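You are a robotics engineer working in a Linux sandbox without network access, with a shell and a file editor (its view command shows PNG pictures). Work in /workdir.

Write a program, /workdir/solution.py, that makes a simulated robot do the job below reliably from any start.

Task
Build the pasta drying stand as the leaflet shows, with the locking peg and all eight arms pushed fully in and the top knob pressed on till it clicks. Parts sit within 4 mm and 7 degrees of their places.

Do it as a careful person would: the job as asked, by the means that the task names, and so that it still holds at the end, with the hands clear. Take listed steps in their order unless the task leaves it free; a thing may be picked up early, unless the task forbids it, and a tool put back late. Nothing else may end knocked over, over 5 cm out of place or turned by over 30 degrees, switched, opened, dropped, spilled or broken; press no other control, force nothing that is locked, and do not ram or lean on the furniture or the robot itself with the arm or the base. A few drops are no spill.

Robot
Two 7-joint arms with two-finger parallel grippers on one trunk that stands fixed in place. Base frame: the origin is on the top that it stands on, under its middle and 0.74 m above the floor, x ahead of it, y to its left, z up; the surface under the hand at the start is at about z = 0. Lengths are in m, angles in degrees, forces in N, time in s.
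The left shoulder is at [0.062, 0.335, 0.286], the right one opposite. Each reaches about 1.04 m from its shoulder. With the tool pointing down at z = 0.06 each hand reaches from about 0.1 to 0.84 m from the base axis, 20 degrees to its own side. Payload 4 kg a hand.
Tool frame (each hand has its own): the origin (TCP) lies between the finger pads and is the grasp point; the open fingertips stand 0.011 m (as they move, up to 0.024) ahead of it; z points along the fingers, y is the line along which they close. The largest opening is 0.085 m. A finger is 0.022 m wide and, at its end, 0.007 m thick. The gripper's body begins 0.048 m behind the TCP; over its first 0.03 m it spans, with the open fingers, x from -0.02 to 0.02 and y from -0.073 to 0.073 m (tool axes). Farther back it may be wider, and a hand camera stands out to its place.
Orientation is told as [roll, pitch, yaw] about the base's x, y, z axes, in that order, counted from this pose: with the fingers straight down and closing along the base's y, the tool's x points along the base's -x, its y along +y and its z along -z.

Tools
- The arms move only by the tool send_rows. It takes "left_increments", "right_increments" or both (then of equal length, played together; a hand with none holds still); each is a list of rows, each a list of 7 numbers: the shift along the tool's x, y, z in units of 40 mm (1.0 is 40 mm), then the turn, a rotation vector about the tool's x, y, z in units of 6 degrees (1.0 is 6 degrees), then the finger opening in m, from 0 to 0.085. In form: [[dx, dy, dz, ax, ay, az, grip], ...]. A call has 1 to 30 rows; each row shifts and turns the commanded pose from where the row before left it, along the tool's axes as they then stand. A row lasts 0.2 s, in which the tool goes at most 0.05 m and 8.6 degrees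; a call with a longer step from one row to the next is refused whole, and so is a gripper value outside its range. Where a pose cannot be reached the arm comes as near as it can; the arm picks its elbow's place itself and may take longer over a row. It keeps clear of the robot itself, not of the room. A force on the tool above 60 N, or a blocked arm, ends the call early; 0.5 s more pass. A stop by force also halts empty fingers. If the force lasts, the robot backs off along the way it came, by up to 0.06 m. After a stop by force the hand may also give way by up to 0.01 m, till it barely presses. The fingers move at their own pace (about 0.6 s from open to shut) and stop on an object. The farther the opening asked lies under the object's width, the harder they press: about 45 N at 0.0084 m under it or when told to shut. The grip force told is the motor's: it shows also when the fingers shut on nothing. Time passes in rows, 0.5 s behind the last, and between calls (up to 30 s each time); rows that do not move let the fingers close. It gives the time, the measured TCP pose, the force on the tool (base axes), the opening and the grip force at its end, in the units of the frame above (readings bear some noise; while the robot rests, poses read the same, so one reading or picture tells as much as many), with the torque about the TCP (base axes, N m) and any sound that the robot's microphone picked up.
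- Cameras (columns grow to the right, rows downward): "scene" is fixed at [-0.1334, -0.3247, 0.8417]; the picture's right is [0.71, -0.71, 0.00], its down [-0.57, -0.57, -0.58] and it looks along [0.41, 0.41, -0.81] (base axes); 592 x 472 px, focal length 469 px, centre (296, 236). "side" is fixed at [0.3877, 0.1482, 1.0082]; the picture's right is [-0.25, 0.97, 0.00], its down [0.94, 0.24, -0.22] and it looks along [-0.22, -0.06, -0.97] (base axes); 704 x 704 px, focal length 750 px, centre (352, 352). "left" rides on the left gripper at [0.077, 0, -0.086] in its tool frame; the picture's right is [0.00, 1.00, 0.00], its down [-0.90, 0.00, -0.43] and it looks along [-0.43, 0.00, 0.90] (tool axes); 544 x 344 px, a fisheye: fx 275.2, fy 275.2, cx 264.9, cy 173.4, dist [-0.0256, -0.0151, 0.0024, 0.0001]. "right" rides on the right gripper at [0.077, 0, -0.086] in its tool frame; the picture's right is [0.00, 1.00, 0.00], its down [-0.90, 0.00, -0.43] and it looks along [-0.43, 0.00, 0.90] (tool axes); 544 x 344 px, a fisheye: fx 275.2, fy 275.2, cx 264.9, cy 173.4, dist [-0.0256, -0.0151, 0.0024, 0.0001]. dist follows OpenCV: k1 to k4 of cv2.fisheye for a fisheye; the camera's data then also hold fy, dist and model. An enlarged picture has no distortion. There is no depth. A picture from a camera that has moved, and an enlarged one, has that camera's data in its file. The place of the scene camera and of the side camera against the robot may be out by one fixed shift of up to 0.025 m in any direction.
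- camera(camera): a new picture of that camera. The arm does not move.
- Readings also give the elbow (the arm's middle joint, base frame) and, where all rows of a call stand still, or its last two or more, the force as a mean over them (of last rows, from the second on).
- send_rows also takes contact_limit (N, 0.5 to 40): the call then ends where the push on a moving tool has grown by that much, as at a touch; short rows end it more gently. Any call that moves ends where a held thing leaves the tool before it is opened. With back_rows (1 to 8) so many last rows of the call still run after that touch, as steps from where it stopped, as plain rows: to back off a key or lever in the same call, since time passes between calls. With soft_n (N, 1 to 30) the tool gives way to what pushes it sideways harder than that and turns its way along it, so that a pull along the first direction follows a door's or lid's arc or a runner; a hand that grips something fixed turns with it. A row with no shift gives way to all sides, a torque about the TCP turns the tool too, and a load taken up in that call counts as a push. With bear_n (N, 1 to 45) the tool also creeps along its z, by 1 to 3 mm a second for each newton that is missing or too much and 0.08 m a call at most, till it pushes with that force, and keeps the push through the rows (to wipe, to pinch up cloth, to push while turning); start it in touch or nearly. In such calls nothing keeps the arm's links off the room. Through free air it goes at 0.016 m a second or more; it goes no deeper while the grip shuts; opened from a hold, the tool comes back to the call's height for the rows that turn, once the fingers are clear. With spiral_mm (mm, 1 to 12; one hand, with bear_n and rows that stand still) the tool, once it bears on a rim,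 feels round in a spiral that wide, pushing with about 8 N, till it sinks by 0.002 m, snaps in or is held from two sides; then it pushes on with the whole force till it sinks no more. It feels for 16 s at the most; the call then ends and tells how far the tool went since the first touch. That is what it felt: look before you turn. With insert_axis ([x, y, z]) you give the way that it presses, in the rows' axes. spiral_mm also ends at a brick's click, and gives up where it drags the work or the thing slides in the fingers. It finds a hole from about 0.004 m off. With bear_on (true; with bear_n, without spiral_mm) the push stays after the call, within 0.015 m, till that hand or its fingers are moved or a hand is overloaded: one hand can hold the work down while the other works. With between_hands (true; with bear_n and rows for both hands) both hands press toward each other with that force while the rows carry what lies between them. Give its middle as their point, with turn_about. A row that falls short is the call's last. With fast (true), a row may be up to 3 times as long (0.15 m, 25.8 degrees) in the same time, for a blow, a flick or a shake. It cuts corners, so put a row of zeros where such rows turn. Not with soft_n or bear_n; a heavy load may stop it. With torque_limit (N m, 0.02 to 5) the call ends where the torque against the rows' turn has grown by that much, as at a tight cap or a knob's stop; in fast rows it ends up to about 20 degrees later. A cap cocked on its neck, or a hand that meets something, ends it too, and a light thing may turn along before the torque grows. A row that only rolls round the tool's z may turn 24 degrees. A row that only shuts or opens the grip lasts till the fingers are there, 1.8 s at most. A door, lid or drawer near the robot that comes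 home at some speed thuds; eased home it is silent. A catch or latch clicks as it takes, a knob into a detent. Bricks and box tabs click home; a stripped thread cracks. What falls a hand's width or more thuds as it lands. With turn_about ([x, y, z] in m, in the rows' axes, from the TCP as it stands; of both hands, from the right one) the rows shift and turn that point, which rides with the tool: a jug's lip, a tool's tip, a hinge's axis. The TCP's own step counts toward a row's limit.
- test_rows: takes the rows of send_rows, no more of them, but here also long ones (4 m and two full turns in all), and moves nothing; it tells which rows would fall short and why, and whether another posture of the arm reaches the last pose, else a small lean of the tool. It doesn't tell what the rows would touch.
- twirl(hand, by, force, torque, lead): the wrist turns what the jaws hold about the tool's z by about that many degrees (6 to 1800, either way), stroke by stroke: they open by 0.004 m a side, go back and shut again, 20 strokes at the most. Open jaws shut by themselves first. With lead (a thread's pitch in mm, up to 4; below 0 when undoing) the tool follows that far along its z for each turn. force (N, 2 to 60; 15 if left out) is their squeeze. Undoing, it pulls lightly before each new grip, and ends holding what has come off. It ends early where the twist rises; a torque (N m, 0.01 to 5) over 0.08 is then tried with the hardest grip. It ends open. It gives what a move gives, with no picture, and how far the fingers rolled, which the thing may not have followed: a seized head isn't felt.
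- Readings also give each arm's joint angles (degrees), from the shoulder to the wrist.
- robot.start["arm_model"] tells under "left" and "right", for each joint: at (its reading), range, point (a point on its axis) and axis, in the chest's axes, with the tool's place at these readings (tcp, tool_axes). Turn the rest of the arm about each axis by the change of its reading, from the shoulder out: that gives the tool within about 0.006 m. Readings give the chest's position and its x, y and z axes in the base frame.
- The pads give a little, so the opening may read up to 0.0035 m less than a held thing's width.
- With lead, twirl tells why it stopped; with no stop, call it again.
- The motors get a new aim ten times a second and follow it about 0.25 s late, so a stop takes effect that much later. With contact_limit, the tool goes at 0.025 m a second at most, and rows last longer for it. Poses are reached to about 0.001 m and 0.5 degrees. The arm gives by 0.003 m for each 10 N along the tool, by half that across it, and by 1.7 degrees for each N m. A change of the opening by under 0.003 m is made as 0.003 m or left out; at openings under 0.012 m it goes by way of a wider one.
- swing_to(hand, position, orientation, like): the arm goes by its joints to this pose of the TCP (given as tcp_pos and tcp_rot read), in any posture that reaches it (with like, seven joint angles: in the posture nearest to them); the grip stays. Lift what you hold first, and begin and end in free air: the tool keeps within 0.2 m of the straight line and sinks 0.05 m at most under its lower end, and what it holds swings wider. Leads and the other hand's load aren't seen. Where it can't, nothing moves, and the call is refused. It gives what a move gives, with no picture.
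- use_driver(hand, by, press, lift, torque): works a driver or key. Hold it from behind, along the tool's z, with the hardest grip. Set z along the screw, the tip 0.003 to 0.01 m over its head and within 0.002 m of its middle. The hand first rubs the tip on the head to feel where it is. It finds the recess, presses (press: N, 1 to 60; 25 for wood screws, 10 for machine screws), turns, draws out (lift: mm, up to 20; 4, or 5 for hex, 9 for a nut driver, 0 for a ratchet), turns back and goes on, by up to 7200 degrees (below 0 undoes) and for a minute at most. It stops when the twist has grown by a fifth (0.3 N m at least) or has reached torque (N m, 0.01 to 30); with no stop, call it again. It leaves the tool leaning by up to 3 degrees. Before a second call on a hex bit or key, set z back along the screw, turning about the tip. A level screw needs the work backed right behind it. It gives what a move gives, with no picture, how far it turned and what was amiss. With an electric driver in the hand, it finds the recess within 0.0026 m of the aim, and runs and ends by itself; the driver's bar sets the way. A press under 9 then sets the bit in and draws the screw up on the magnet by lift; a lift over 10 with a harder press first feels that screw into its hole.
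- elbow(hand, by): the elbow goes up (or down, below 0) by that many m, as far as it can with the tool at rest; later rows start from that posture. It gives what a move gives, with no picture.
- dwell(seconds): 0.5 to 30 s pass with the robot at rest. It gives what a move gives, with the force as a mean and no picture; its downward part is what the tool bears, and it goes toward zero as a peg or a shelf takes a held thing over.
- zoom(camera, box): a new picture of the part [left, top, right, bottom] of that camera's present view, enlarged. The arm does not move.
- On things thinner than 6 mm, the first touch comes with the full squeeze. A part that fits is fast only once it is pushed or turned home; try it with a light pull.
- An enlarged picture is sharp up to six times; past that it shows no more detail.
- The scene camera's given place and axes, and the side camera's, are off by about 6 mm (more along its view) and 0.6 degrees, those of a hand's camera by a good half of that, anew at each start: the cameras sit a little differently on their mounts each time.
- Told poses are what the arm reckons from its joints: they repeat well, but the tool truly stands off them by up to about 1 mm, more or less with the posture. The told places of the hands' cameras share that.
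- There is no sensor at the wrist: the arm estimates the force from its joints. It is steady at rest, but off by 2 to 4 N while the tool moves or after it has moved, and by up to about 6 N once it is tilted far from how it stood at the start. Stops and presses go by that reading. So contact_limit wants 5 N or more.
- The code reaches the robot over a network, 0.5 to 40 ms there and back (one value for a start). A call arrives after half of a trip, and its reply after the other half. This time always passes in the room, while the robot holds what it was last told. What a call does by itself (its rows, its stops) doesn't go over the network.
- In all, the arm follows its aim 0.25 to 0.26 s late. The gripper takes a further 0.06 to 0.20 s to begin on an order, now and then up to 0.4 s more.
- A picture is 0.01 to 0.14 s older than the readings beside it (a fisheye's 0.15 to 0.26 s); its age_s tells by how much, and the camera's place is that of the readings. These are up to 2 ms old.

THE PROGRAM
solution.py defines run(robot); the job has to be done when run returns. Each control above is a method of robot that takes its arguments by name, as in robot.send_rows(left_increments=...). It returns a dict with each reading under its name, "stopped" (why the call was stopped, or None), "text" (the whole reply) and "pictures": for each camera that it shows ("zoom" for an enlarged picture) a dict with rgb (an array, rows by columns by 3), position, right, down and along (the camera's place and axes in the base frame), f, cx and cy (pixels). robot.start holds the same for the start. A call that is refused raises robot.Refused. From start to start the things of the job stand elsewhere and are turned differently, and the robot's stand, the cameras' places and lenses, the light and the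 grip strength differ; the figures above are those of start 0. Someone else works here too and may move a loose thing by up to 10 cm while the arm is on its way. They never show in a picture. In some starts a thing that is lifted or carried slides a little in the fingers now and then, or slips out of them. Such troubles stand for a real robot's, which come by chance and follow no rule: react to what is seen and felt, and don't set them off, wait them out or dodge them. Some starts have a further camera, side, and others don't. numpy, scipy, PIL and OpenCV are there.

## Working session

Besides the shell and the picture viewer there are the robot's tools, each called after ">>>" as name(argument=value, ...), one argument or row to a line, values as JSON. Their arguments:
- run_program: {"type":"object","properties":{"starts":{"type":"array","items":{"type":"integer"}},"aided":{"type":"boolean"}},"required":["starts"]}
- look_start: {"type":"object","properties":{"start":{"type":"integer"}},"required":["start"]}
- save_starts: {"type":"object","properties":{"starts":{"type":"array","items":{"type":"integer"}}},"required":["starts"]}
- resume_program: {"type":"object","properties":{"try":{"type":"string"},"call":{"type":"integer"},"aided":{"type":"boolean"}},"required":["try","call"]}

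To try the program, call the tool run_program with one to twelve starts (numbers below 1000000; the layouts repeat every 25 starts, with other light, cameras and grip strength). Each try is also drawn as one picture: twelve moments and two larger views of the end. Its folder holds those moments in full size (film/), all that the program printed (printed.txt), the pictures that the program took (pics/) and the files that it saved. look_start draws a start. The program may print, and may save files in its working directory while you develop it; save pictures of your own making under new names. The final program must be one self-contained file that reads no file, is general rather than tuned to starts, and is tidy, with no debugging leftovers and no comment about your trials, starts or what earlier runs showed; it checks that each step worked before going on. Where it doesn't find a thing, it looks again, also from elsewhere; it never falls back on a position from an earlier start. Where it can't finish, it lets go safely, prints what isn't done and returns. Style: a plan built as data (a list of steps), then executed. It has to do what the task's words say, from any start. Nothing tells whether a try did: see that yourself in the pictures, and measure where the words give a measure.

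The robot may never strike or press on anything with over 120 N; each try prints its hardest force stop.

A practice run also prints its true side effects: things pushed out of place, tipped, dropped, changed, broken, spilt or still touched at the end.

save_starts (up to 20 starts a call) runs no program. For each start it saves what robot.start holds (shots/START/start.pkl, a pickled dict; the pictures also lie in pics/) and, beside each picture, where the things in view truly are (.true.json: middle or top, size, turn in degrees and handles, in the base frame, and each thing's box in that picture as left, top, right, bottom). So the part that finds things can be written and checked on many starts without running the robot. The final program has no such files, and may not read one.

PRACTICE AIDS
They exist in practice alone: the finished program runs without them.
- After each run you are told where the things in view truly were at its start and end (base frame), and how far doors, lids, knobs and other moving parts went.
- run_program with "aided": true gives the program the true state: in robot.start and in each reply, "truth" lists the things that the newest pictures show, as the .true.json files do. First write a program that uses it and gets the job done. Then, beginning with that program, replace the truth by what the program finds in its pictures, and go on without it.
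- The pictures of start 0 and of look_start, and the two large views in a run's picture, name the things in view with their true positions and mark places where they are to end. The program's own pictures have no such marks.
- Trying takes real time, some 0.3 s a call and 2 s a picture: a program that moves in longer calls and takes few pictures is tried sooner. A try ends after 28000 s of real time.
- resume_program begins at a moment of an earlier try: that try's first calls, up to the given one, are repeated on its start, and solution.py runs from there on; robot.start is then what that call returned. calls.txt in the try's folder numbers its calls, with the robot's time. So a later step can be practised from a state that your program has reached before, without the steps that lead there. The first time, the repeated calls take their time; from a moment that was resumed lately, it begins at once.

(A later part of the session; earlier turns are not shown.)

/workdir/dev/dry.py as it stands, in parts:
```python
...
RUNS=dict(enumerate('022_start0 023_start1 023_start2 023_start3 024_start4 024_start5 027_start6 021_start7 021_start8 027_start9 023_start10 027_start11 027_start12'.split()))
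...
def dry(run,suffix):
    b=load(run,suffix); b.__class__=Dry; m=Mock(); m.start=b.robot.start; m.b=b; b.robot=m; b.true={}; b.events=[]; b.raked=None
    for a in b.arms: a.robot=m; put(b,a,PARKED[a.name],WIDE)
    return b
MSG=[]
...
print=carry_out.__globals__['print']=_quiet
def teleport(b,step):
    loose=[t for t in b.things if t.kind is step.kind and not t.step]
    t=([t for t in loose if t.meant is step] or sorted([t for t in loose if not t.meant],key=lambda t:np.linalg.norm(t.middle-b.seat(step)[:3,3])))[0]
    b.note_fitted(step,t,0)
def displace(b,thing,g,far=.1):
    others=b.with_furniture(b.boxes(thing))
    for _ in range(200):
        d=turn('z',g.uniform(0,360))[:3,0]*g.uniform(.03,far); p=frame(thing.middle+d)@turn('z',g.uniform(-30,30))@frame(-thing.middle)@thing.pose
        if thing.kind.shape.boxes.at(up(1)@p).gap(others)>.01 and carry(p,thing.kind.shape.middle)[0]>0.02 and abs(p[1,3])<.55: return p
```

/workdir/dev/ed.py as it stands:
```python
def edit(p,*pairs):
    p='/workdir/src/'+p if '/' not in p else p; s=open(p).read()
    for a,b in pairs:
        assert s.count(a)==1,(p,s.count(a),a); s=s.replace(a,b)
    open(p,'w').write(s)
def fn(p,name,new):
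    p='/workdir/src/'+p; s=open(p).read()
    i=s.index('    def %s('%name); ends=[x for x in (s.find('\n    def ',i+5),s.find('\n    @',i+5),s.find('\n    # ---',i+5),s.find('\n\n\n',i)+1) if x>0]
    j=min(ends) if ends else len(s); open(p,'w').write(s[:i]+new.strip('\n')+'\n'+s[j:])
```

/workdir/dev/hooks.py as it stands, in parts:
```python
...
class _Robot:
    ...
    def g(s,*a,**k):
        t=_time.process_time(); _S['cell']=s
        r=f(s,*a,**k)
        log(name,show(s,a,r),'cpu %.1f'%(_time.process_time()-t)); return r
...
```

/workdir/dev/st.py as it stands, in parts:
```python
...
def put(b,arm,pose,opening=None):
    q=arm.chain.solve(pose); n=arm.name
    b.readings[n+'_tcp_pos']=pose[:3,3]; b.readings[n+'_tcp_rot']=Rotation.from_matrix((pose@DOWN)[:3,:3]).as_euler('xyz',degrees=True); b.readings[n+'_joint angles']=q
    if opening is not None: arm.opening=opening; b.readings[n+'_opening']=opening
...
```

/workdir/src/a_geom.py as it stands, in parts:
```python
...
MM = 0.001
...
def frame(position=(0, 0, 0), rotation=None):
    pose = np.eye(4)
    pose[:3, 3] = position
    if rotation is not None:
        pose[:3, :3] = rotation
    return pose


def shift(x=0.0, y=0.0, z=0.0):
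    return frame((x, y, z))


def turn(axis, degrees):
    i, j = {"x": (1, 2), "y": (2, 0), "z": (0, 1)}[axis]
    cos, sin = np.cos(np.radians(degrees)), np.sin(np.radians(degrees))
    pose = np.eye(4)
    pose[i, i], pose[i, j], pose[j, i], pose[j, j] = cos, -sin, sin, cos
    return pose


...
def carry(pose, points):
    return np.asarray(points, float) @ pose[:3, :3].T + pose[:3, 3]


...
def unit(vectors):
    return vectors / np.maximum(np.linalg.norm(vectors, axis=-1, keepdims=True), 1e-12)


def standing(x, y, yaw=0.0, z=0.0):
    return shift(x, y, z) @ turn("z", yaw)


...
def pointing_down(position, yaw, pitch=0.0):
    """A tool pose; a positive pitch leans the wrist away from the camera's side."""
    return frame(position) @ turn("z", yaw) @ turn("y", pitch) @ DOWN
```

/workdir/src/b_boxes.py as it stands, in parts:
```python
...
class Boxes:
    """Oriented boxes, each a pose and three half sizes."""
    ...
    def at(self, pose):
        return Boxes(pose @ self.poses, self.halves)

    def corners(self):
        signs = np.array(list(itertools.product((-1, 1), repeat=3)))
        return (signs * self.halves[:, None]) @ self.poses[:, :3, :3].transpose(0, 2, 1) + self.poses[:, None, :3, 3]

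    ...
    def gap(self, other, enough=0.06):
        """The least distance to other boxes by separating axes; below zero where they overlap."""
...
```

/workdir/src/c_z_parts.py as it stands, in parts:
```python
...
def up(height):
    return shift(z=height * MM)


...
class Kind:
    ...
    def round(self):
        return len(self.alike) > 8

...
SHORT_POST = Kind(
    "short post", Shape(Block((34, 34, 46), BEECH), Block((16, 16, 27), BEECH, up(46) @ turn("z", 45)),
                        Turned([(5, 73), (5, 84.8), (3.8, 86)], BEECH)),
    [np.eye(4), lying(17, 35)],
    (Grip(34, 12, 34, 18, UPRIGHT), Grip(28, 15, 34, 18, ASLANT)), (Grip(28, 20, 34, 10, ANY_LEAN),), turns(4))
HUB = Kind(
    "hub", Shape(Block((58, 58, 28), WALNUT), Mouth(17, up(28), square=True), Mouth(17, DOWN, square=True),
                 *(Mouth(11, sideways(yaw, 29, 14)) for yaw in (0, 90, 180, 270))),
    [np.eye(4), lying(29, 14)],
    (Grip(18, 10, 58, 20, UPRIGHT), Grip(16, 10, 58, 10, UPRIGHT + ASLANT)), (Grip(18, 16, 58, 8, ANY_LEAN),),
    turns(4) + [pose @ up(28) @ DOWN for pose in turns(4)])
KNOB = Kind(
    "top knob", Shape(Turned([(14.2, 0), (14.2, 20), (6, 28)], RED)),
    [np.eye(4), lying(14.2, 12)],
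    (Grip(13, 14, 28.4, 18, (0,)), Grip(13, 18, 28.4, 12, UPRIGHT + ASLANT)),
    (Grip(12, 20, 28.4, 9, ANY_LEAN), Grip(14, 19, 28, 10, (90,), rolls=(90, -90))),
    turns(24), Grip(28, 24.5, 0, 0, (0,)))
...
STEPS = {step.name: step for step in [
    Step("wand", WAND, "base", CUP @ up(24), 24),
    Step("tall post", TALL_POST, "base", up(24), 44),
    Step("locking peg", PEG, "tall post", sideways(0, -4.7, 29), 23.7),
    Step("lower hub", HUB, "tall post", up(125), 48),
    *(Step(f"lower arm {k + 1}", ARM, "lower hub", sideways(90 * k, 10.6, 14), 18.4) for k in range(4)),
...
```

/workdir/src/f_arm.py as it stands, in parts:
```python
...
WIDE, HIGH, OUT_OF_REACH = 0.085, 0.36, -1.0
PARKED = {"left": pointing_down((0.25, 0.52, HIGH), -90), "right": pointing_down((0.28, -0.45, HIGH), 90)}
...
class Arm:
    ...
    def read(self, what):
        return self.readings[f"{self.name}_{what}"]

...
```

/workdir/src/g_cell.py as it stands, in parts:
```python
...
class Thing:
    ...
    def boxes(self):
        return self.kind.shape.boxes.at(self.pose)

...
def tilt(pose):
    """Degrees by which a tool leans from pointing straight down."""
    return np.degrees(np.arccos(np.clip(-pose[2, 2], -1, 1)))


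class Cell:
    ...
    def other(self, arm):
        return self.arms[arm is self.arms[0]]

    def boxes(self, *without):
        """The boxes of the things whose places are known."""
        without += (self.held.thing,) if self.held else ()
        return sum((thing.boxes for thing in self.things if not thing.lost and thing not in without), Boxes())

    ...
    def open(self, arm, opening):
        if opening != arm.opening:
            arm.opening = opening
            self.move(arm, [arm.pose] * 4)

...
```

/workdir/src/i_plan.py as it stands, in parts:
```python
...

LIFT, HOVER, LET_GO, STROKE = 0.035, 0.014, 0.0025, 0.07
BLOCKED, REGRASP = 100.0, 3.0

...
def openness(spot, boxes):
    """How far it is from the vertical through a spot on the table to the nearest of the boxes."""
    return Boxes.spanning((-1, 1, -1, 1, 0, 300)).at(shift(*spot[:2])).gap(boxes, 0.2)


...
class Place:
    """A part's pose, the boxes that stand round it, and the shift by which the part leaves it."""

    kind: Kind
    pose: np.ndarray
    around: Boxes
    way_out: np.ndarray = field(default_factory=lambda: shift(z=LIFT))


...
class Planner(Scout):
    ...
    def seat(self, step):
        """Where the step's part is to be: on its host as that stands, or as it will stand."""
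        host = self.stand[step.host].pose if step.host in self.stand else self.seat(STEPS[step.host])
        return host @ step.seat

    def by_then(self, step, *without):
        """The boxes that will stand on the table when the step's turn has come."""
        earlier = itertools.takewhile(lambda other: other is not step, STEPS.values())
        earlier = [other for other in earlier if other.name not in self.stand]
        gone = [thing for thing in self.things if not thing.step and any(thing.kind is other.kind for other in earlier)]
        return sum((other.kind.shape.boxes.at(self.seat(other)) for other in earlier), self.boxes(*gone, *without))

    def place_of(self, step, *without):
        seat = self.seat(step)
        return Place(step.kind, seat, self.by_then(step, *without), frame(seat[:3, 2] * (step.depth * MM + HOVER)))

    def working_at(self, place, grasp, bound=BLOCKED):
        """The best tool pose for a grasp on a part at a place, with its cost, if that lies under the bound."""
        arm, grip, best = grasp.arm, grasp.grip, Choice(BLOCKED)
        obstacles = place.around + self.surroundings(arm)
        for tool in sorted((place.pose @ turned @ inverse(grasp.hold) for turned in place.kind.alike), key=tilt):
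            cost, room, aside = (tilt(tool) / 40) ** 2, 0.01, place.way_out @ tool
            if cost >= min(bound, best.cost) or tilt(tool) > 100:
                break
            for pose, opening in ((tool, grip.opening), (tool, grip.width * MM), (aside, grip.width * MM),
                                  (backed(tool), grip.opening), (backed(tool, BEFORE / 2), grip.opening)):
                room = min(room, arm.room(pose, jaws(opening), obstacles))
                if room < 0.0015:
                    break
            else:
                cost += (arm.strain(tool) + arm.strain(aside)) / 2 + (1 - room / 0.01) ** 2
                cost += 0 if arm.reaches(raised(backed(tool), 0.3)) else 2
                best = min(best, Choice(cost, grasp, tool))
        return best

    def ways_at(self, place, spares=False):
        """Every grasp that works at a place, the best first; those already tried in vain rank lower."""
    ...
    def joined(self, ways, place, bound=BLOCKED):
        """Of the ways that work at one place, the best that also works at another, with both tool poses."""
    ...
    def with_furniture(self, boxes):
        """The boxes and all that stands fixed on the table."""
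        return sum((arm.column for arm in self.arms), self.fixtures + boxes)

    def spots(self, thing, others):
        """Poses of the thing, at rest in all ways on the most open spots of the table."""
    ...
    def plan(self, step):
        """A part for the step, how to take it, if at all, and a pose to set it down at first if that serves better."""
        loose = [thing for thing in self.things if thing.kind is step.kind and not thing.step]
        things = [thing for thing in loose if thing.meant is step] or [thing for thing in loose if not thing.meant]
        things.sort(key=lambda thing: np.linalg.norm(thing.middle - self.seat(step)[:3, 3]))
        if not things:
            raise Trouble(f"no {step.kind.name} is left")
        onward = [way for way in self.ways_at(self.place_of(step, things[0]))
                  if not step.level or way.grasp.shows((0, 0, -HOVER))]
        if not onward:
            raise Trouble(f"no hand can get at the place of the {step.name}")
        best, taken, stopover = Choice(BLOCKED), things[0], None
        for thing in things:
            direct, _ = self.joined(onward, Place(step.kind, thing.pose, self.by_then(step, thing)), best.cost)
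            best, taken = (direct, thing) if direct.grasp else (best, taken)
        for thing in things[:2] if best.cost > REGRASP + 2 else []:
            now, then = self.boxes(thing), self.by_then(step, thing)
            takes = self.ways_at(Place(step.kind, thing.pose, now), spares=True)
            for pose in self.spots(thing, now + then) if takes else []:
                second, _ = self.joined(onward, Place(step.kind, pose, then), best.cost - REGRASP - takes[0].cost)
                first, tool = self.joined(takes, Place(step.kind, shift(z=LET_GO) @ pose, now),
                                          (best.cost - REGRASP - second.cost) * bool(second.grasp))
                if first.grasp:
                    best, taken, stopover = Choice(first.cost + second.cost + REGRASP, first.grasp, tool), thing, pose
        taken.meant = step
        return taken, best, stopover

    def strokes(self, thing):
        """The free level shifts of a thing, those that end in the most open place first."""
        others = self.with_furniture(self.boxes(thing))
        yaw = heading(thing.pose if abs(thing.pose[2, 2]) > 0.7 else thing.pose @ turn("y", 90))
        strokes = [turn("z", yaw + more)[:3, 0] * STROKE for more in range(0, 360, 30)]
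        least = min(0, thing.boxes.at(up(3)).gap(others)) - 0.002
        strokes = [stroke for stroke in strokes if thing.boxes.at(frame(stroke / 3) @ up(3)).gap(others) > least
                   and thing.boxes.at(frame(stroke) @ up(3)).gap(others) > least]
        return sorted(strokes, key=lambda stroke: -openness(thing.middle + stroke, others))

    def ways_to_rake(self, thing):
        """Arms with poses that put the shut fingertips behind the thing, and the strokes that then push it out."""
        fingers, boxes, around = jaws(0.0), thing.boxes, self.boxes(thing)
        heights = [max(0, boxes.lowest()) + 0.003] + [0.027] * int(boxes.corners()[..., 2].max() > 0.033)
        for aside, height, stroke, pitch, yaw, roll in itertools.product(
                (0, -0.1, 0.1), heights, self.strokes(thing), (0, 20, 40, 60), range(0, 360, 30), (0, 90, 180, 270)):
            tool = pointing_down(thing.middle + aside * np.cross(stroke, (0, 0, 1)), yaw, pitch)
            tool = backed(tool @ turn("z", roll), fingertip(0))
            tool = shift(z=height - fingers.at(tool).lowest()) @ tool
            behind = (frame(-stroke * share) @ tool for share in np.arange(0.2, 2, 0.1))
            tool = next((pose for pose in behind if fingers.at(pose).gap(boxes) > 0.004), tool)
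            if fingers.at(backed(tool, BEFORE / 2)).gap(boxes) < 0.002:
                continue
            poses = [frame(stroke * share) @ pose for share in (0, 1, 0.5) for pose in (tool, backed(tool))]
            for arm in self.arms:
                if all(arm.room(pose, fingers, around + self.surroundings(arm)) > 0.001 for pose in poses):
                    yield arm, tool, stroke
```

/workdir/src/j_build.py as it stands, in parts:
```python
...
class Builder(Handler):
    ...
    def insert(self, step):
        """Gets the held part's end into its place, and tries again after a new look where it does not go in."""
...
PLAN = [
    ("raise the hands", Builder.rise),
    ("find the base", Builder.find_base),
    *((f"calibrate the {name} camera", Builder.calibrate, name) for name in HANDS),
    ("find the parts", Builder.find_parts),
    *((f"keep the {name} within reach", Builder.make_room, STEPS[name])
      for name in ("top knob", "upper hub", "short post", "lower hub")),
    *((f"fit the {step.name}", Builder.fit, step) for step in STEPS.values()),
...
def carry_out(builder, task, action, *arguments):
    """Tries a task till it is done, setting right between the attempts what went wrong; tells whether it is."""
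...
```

```bash
cd /workdir && cat >> dev/dry.py <<'EOF'
def top(b,extra=(),text='',size=520):
    im=np.full((size,size,3),255,np.uint8); k=size/1.2
    px=lambda p:np.c_[(0.6-p[:,1])*k,(0.75-p[:,0])*k].astype(np.int32)
    for bx,col in [(b.with_furniture(Boxes()),(150,150,150)),(b.boxes(),(0,0,0)),*extra]:
        for c in bx.corners(): cv2.polylines(im,[cv2.convexHull(px(c))],True,col,1,cv2.LINE_AA)
    cv2.putText(im,text,(4,16),0,.5,(0,0,200),1); return im[int(.1*k):int(.85*k)] if not text else im
def case(L,name,k,prep=False):
    b=dry(RUNS[L],'keep_top_knob_within_reach'); step=STEPS[name]
    for task in PLAN:
        if task[0].startswith('keep'): carry_out(b,*task)
    for a in b.arms: put(b,a,PARKED[a.name],WIDE)
    for s in itertools.takewhile(lambda s:s is not step,STEPS.values()): teleport(b,s)
    loose=[t for t in b.things if t.kind is step.kind and not t.step]; t=([t for t in loose if t.meant is step] or loose)[0]
    if k: t.pose=displace(b,t,np.random.default_rng([L,k,len(name)]))
    b.events.clear(); return b,t,step
EOF
cat > /tmp/t2.py <<'EOF'
import sys; sys.path.insert(0,'/workdir/dev')
exec(open('/workdir/dev/dry.py').read())
ims=[]
for L in range(13):
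    b=dry(RUNS[L],'keep_top_knob_within_reach'); fin=b.by_then(STEPS['top knob'])
    loose=[t for t in b.things if t.kind in(HUB,KNOB,SHORT_POST)]
    stand=sum((s.kind.shape.boxes.at(b.seat(s)) for s in STEPS.values()),b.things[0].boxes)
    ims.append(top(b,[(stand,(0,0,255))],'L%d'%L,400))
    print(L,[(t.kind.name,round(openness(t.middle,b.with_furniture(stand))*1e3)) for t in loose],[round(openness(p[:3,3],b.with_furniture(b.boxes()+stand))*1e3) for p in b.spots(loose[0],b.boxes()+stand) if True][::2][:6],real=1)
ims+= [np.zeros_like(ims[0])]*3
cv2.imwrite('/tmp/a.png',np.vstack([np.hstack(ims[i:i+4]) for i in range(0,16,4)]))
EOF
python3 /tmp/t2.py
```

```text
0 [('top knob', 42), ('short post', 15), ('hub', 36), ('hub', 19)] [86, 74, 85, 74, 85, 86]
1 [('top knob', 20), ('short post', 87), ('hub', 32), ('hub', 91)] [77, 67, 72, 78, 76, 62]
2 [('top knob', 51), ('short post', 105), ('hub', 38), ('hub', 58)] [128, 119, 128, 116, 120, 76]
3 [('top knob', 29), ('short post', 100), ('hub', 55), ('hub', 46)] [111, 111, 123, 111, 99, 88]
4 [('top knob', 38), ('short post', 133), ('hub', 49), ('hub', 66)] [129, 120, 129, 117, 125, 69]
5 [('top knob', 17), ('short post', 65), ('hub', 58), ('hub', 64)] [67, 79, 70, 55, 64, 65]
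6 [('top knob', 24), ('short post', 1), ('hub', 14), ('hub', 118)] [74, 71, 62, 74, 86, 66]
7 [('top knob', 48), ('short post', 132), ('hub', 67), ('hub', 37)] [126, 130, 126, 114, 126, 84]
8 [('top knob', 32), ('short post', 110), ('hub', 114), ('hub', 47)] [83, 72, 81, 74, 85, 77]
9 [('top knob', 11), ('short post', 107), ('hub', 27), ('hub', 119)] [112, 101, 110, 107, 100, 93]
10 [('top knob', 30), ('short post', 93), ('hub', 113), ('hub', 54)] [88, 77, 86, 76, 77, 68]
11 [('top knob', 37), ('short post', 61), ('hub', 72), ('hub', 57)] [94, 98, 83, 89, 89, 91]
12 [('top knob', 8), ('short post', 120), ('hub', 83), ('hub', 23)] [74, 73, 63, 62, 74, 74]
```

View /tmp/a.png

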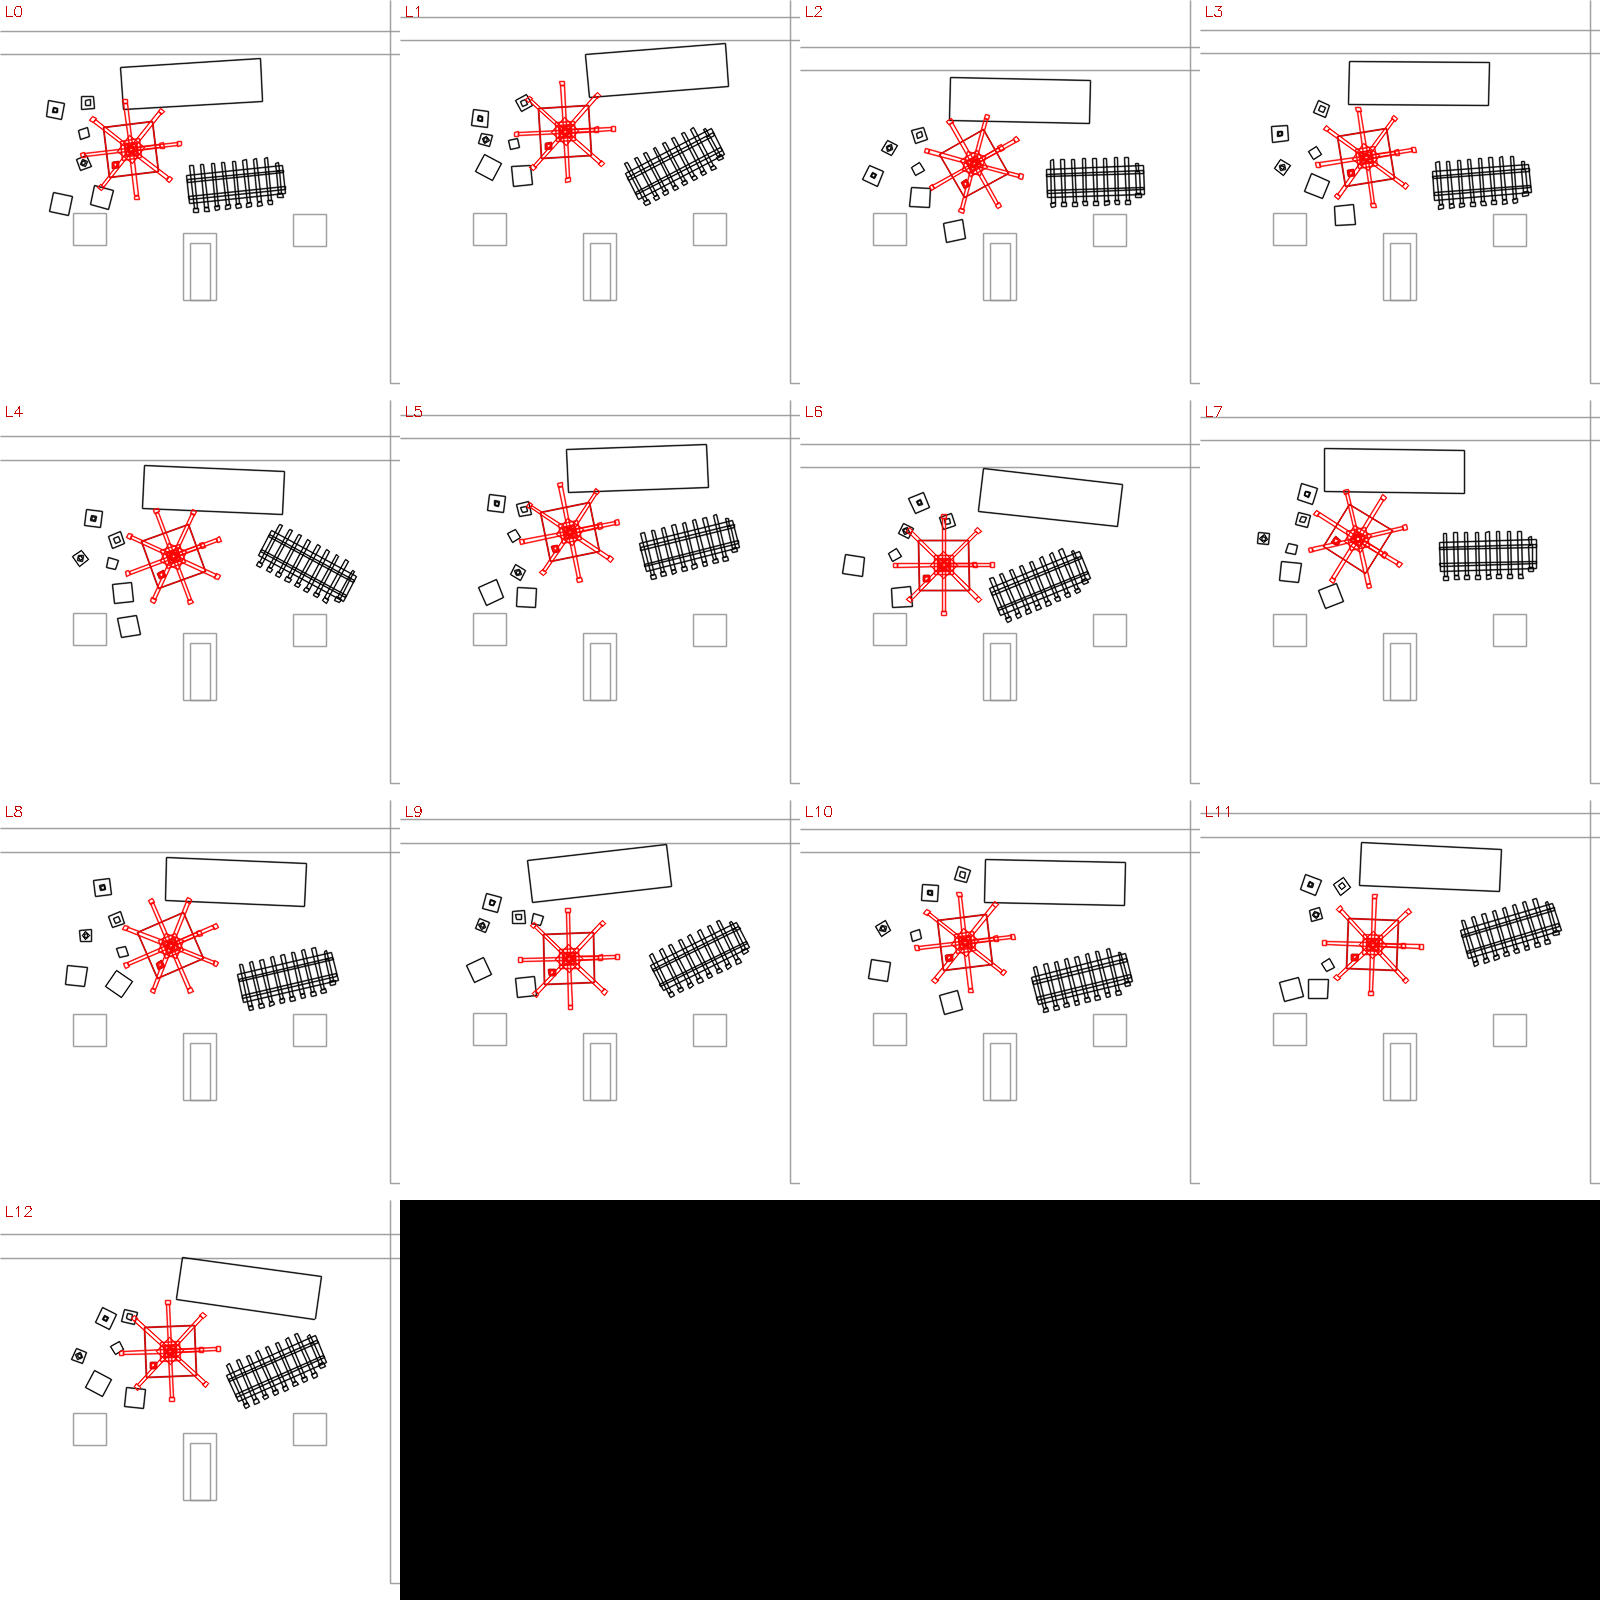

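```bash
cd /workdir && export OMP_NUM_THREADS=1 OPENBLAS_NUM_THREADS=1
(timeout 560 python3 dev/mc.py 0/1 2,4,5,6,7,8,9 "upper hub" 2 > /tmp/x1.txt 2>&1) &
timeout 560 python3 dev/mc.py 0/1 1,3,4,5,6,7,8,9,10,11,12,13 "upper hub" 28,4; wait; cat /tmp/x1.txt
```

```text
L 28 prep [] [] 9s
OK   28 upper hub 1 [ 63. 186.] take:r   7s
OK   28 upper hub 3 [ 29. 137.] take:r   3s
OK   28 upper hub 4 [ 53. 140.] rake take:r   21s
L 2 prep [] [] 9s
FAIL 2 upper hub 2 [100.  48.] rake rake rake rake rake rake ['fit: there is no way to get at the hub'] 6 172s
FAIL 2 upper hub 4 [147. 151.] rake rake rake rake rake rake ['fit: there is no way to get at the hub'] 6 294s
OK   2 upper hub 5 [ 30. 194.] take:r   4s
OK   2 upper hub 6 [ 58. 221.] rake take:r   46s
```

```bash
cd /workdir/dev && cat > /tmp/e3.py <<'EOF'
from ed import edit, fn
edit('i_plan.py',
('''BLOCKED, REGRASP = 100.0, 3.0''','''BLOCKED, REGRASP, CRAMPED = 100.0, 3.0, 12.0'''),
('''    """A part's pose, the boxes that stand round it, and the shift by which the part leaves it."""

    kind: Kind
    pose: np.ndarray
    around: Boxes
    way_out: np.ndarray = field(default_factory=lambda: shift(z=LIFT))
''','''    """A part's pose, the boxes round it, what speaks against it, and the shift by which the part leaves it."""

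    kind: Kind
    pose: np.ndarray
    around: Boxes
    cost: float = 0.0
    way_out: np.ndarray = field(default_factory=lambda: shift(z=LIFT))
'''),
('''        return Place(step.kind, seat, self.by_then(step, *without), frame(seat[:3, 2] * (step.depth * MM + HOVER)))
''','''        way_out = frame(seat[:3, 2] * (step.depth * MM + HOVER))
        return Place(step.kind, seat, self.by_then(step, *without), way_out=way_out)

    def waiting_place(self, step, thing, pose):
        """Where a part lies till its step; if that is still to come, it wants room to spare round it."""
        around = self.by_then(step, thing)
        room = openness(carry(pose, step.kind.shape.middle), self.with_furniture(around))
        due = next(other for other in STEPS.values() if other.name not in self.stand) is step
        return Place(step.kind, pose, around, CRAMPED * max(0, 1 - room / (1.4 * step.kind.grips[0].opening)) * (not due))
'''),
('''cost, room, aside = (tilt(tool) / 40) ** 2, 0.01, place.way_out @ tool''','''cost, room, aside = place.cost + (tilt(tool) / 40) ** 2, 0.01, place.way_out @ tool'''),
('''self.joined(onward, Place(step.kind, thing.pose, self.by_then(step, thing)), best.cost)''','''self.joined(onward, self.waiting_place(step, thing, thing.pose), best.cost)'''),
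('''                second, _ = self.joined(onward, Place(step.kind, pose, then), best.cost - REGRASP - takes[0].cost)
''','''                second, _ = self.joined(onward, self.waiting_place(step, thing, pose),
                                        best.cost - REGRASP - takes[0].cost)
'''),
('''        """The free level shifts of a thing, those that end in the most open place first."""''','''        """The free level shifts of a thing: first those after which it can be taken, and by how open they end."""'''),
('''        return sorted(strokes, key=lambda stroke: -openness(thing.middle + stroke, others))
''','''        return sorted(strokes, key=lambda stroke: (
            not self.ways_at(Place(thing.kind, frame(0.8 * stroke) @ thing.pose, self.boxes(thing)), spares=True),
            -openness(thing.middle + stroke, others)))
'''))
edit('j_build.py',('''      for name in ("top knob", "upper hub", "short post", "lower hub")),''','''      for name in ("top knob", "upper hub", "short post")),'''))
EOF
PYTHONPATH=. python3 /tmp/e3.py; cd ..; cat > dev/full.py <<'EOF'
# full.py PART/OF [layouts]: the whole job, dry
import sys; sys.path.insert(0,'/workdir/dev')
exec(open('/workdir/dev/dry.py').read())
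part,of=map(int,sys.argv[1].split('/')); layouts=[int(x) for x in sys.argv[2].split(',')] if len(sys.argv)>2 else list(RUNS)
for L in layouts[part::of]:
    b=dry(RUNS[L],'keep_top_knob_within_reach'); t0=time.process_time(); out=[]; first=top(b,[],'L%d'%L,400); MSG.clear()
    for task in PLAN:
        if task[0].startswith(('keep','fit','take')):
            if task[0]=='fit the wand': 
                cv2.imwrite('/tmp/L%d.png'%L,top(b,[(sum((s.kind.shape.boxes.at(b.seat(s)) for s in STEPS.values()),Boxes()),(0,0,255)),*[(t.boxes,(0,200,0)) for t in b.things if t.meant]],'L%d'%L,400))
                if os.environ.get('PREP'): break
            b.events.clear(); ok=carry_out(b,*task)
            if not ok or 'down' in b.events or 'rake' in b.events: out.append((task[0],ok,' '.join(b.events)))
    print(L,out,MSG,'calls',b.robot.calls,'rows',b.robot.rows,'%.0fs'%(time.process_time()-t0),real=1)
EOF
export OMP_NUM_THREADS=1 OPENBLAS_NUM_THREADS=1 PREP=1
python3 dev/full.py 0/2 > /tmp/x1.txt 2>&1 & python3 dev/full.py 1/2; wait; cat /tmp/x1.txt
python3 -c "
import cv2,numpy as np
ims=[cv2.imread('/tmp/L%d.png'%L)[:300] for L in [*range(13),28]]; ims+=[0*ims[0]]*2
cv2.imwrite('/tmp/a.png',np.vstack([np.hstack(ims[i:i+4]) for i in range(0,16,4)]))"
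```

```text
1 [('keep the top knob within reach', True, 'take:r down'), ('keep the short post within reach', True, 'take:r down')] [] calls 23 rows 234 26s
3 [('keep the top knob within reach', True, 'take:r down')] [] calls 14 rows 150 32s
5 [('keep the top knob within reach', True, 'take:r down')] [] calls 13 rows 117 24s
7 [('keep the upper hub within reach', True, 'take:r down')] [] calls 13 rows 138 14s
9 [('keep the top knob within reach', True, 'take:l down')] [] calls 11 rows 97 21s
11 [('keep the top knob within reach', True, 'take:r down')] [] calls 13 rows 135 23s
28 [('keep the top knob within reach', True, 'take:r down')] [] calls 14 rows 150 35s
0 [('keep the top knob within reach', True, 'take:r down'), ('keep the upper hub within reach', True, 'take:r down'), ('keep the short post within reach', True, 'take:r down')] [] calls 37 rows 360 31s
2 [] [] calls 0 rows 0 8s
4 [('keep the top knob within reach', True, 'take:r down'), ('keep the upper hub within reach', True, 'take:r down')] [] calls 25 rows 255 28s
6 [('keep the top knob within reach', True, 'take:r down'), ('keep the short post within reach', True, 'take:l down')] [] calls 26 rows 236 26s
8 [('keep the top knob within reach', True, 'take:r down')] [] calls 14 rows 143 27s
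10 [('keep the top knob within reach', True, 'take:r down')] [] calls 12 rows 106 34s
12 [('keep the top knob within reach', True, 'take:r down')] [] calls 13 rows 123 23s
```

View /tmp/a.png

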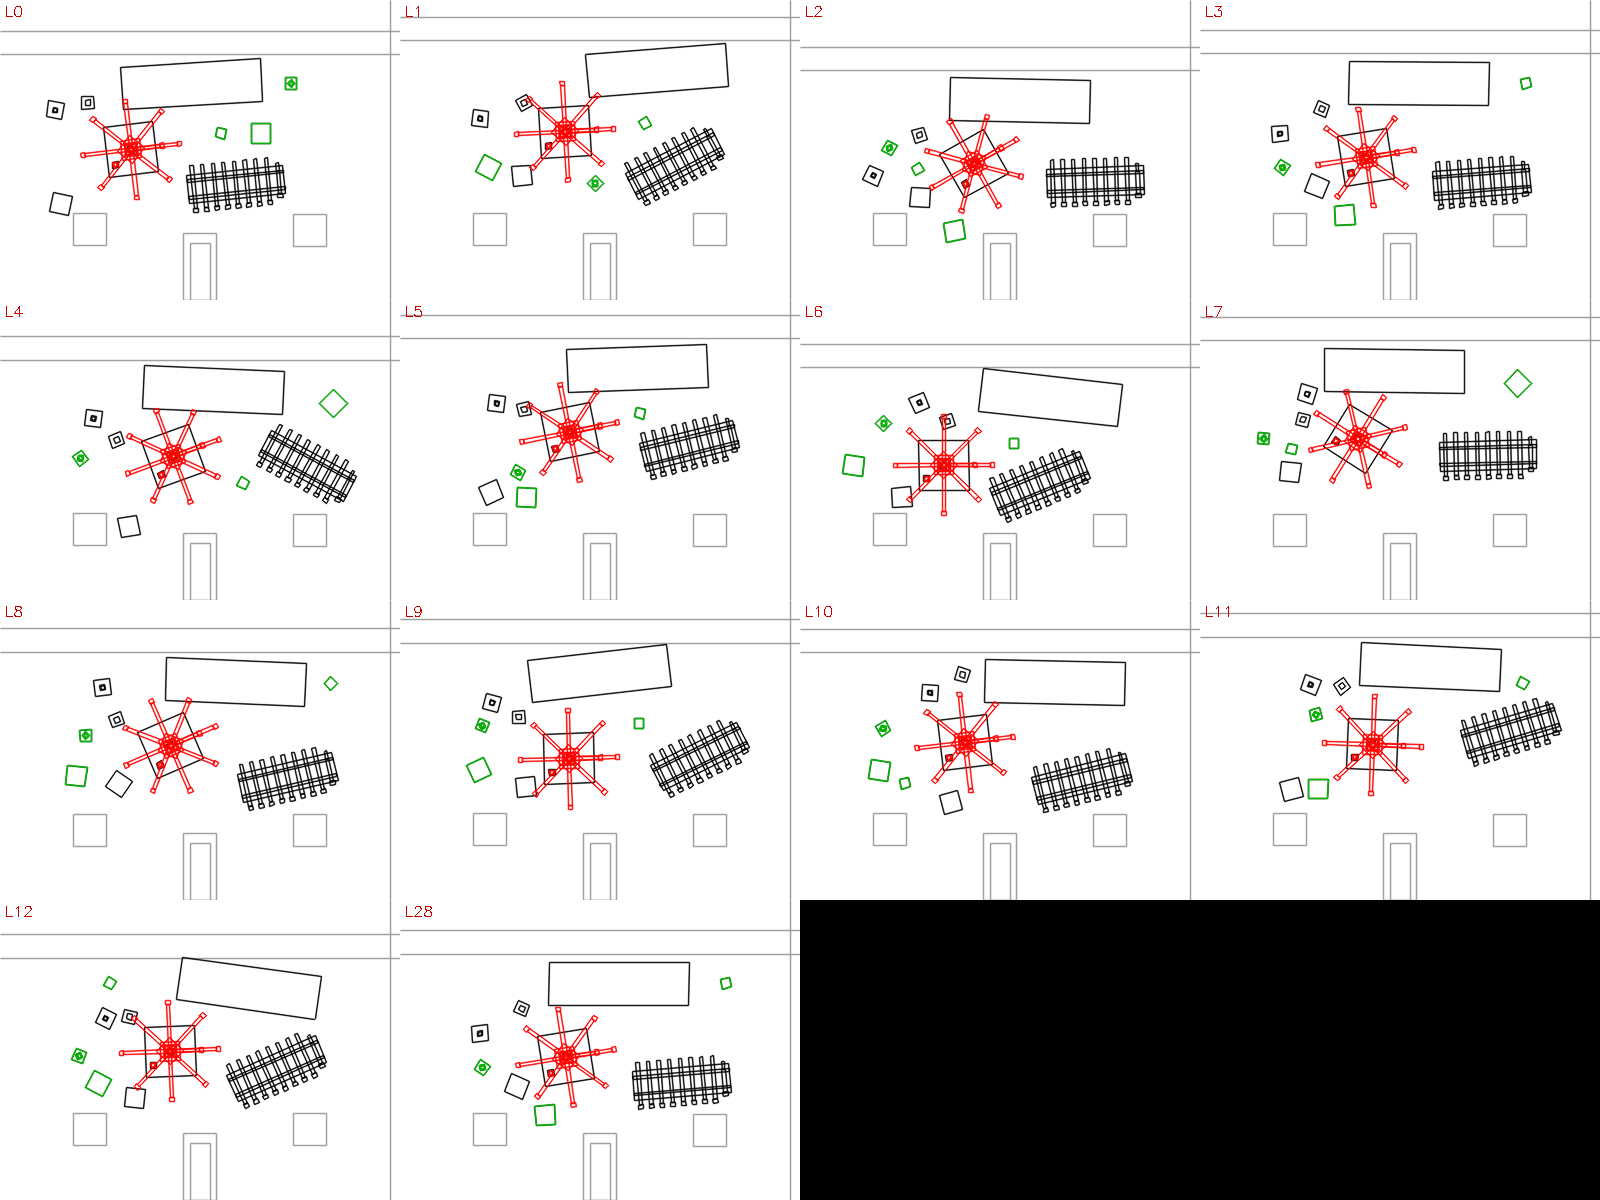

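```bash
cd /workdir/dev && cat > /tmp/e4.py <<'EOF'
from ed import edit, fn
edit('i_plan.py',
('''BLOCKED, REGRASP, CRAMPED = 100.0, 3.0, 12.0''','''BLOCKED, REGRASP = 100.0, 3.0'''),
('''    """A part's pose, the boxes round it, what speaks against it, and the shift by which the part leaves it."""

    kind: Kind
    pose: np.ndarray
    around: Boxes
    cost: float = 0.0
''','''    """A part's pose, the boxes that stand round it, and the shift by which the part leaves it."""

    kind: Kind
    pose: np.ndarray
    around: Boxes
'''),
('''        way_out = frame(seat[:3, 2] * (step.depth * MM + HOVER))
        return Place(step.kind, seat, self.by_then(step, *without), way_out=way_out)

    def waiting_place(self, step, thing, pose):
        """Where a part lies till its step; if that is still to come, it wants room to spare round it."""
        around = self.by_then(step, thing)
        room = openness(carry(pose, step.kind.shape.middle), self.with_furniture(around))
        due = next(other for other in STEPS.values() if other.name not in self.stand) is step
        return Place(step.kind, pose, around, CRAMPED * max(0, 1 - room / (1.4 * step.kind.grips[0].opening)) * (not due))
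''','''        return Place(step.kind, seat, self.by_then(step, *without), frame(seat[:3, 2] * (step.depth * MM + HOVER)))
'''),
('''cost, room, aside = place.cost + (tilt(tool) / 40) ** 2, 0.01, place.way_out @ tool''','''cost, room, aside = (tilt(tool) / 40) ** 2, 0.01, place.way_out @ tool'''),
('''self.joined(onward, self.waiting_place(step, thing, thing.pose), best.cost)''','''self.joined(onward, Place(step.kind, thing.pose, self.by_then(step, thing)), best.cost)'''),
('''                second, _ = self.joined(onward, self.waiting_place(step, thing, pose),
                                        best.cost - REGRASP - takes[0].cost)
''','''                second, _ = self.joined(onward, Place(step.kind, pose, then), best.cost - REGRASP - takes[0].cost)
'''))
EOF
PYTHONPATH=. python3 /tmp/e4.py; cd ..; cat > /tmp/map.py <<'EOF'
import sys; sys.path.insert(0,'/workdir/dev')
exec(open('/workdir/dev/dry.py').read())
L=int(sys.argv[1]); b,t,step=case(L,'upper hub',0); g=np.random.default_rng(0); ex=[]; others=b.with_furniture(b.boxes(t)); S=900
im=top(b,[],'L%d'%L,S); k=S/1.2
for x,y in itertools.product(np.arange(0.02,0.3,.025),np.arange(-.02,.42,.025)):
    p=standing(x,y,g.uniform(0,90))
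    if HUB.shape.boxes.at(up(1)@p).gap(others)<.003: continue
    w=b.ways_at(Place(HUB,p,b.boxes(t)),spares=True)
    cv2.circle(im,(int((.6-y)*k),int((.75-x)*k)),6,(0,0,255) if not w else (0,180,0) if w[0].cost<2 else (0,200,255),-1)
cv2.imwrite('/tmp/M%d.png'%L,im[250:650,100:560])
EOF
export OMP_NUM_THREADS=1 OPENBLAS_NUM_THREADS=1
timeout 570 python3 /tmp/map.py 2 & timeout 570 python3 /tmp/map.py 3; wait; python3 -c "
import cv2,numpy as np
cv2.imwrite('/tmp/a.png',cv2.resize(np.hstack([cv2.imread('/tmp/M%d.png'%L) for L in (2,3)]),None,fx=1.5,fy=1.5))"
```

```text
(no output)
```

View /tmp/a.png

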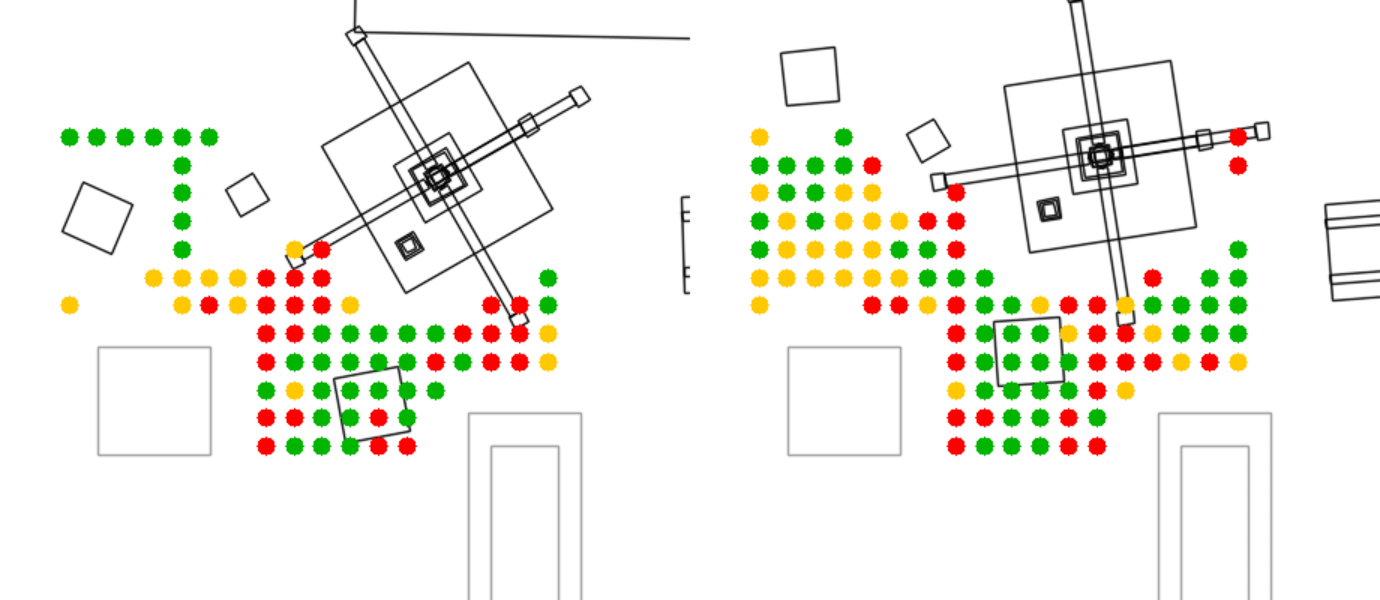

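```bash
cd /workdir/dev && cat > /tmp/e5.py <<'EOF'
from ed import edit, fn
edit('i_plan.py',
('''LIFT, HOVER, LET_GO, STROKE = 0.035, 0.014, 0.0025, 0.07
''','''LIFT, HOVER, LET_GO, STROKES = 0.035, 0.014, 0.0025, (0.07, 0.04)
'''),
('''        strokes = [turn("z", yaw + more)[:3, 0] * STROKE for more in range(0, 360, 30)]
''','''        strokes = [turn("z", yaw + more)[:3, 0] * length for more in range(0, 360, 30) for length in STROKES]
'''),
('''        for aside, height, stroke, pitch, yaw, roll in itertools.product(
                (0, -0.1, 0.1), heights, self.strokes(thing), (0, 20, 40, 60), range(0, 360, 30), (0, 90, 180, 270)):
            tool = pointing_down(thing.middle + aside * np.cross(stroke, (0, 0, 1)), yaw, pitch)
''','''        for stroke, aside, height, pitch, yaw, roll in itertools.product(
                self.strokes(thing), (0, -7, 7), heights, (0, 20, 40, 60), range(0, 360, 30), (0, 90, 180, 270)):
            tool = pointing_down(thing.middle + aside * MM * np.cross(unit(stroke), (0, 0, 1)), yaw, pitch)
'''),
('''            behind = (frame(-stroke * share) @ tool for share in np.arange(0.2, 2, 0.1))
''','''            behind = (frame(-unit(stroke) * distance) @ tool for distance in np.arange(0.014, 0.14, 0.005))
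'''))
EOF
PYTHONPATH=. python3 /tmp/e5.py; cd ..; export OMP_NUM_THREADS=1 OPENBLAS_NUM_THREADS=1
(timeout 560 python3 dev/mc.py 0/1 2,4,6,7,8,9 "upper hub" 2 > /tmp/x1.txt 2>&1) &
timeout 560 python3 dev/mc.py 0/1 4,5,6,7,8,9,10,11,12,13 "upper hub" 28; wait; cat /tmp/x1.txt
```

```text
L 28 prep [] [] 7s
OK   28 upper hub 4 [ 53. 140.] rake take:r   46s
OK   28 upper hub 5 [87. 96.] rake rake take:r   95s
OK   28 upper hub 6 [ 50. 153.] take:r   3s
FAIL 28 upper hub 7 [ 93. 102.] rake take:l take:l take:l take:l take:l take:l ['fit: the left arm has no clear way'] 6 90s
OK   28 upper hub 8 [ 93. 210.] take:r   3s
OK   28 upper hub 9 [ 29. 141.] take:r   5s
OK   28 upper hub 10 [ 44. 103.] take:r   6s
FAIL 28 upper hub 11 [ 28. 123.] take:l take:l take:l take:l take:l take:l ['fit: the left arm has no clear way'] 6 33s
FAIL 28 upper hub 12 [92. 74.] rake take:l take:l take:l take:l take:l take:l ['fit: the left arm has no clear way'] 6 56s
OK   28 upper hub 13 [131. 226.] take:r   4s
L 2 prep [] [] 7s
OK   2 upper hub 2 [100.  48.] rake rake rake take:r   178s
OK   2 upper hub 4 [147. 151.] rake take:r   72s
OK   2 upper hub 6 [ 58. 221.] rake rake rake take:r   241s
FAIL 2 upper hub 7 [ 26. 131.] take:l take:l take:l take:l take:l take:l ['fit: the left arm has no clear way'] 6 35s
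OK   2 upper hub 8 [115. 121.] take:r   3s
OK   2 upper hub 9 [ 92. 177.] take:r   8s
```

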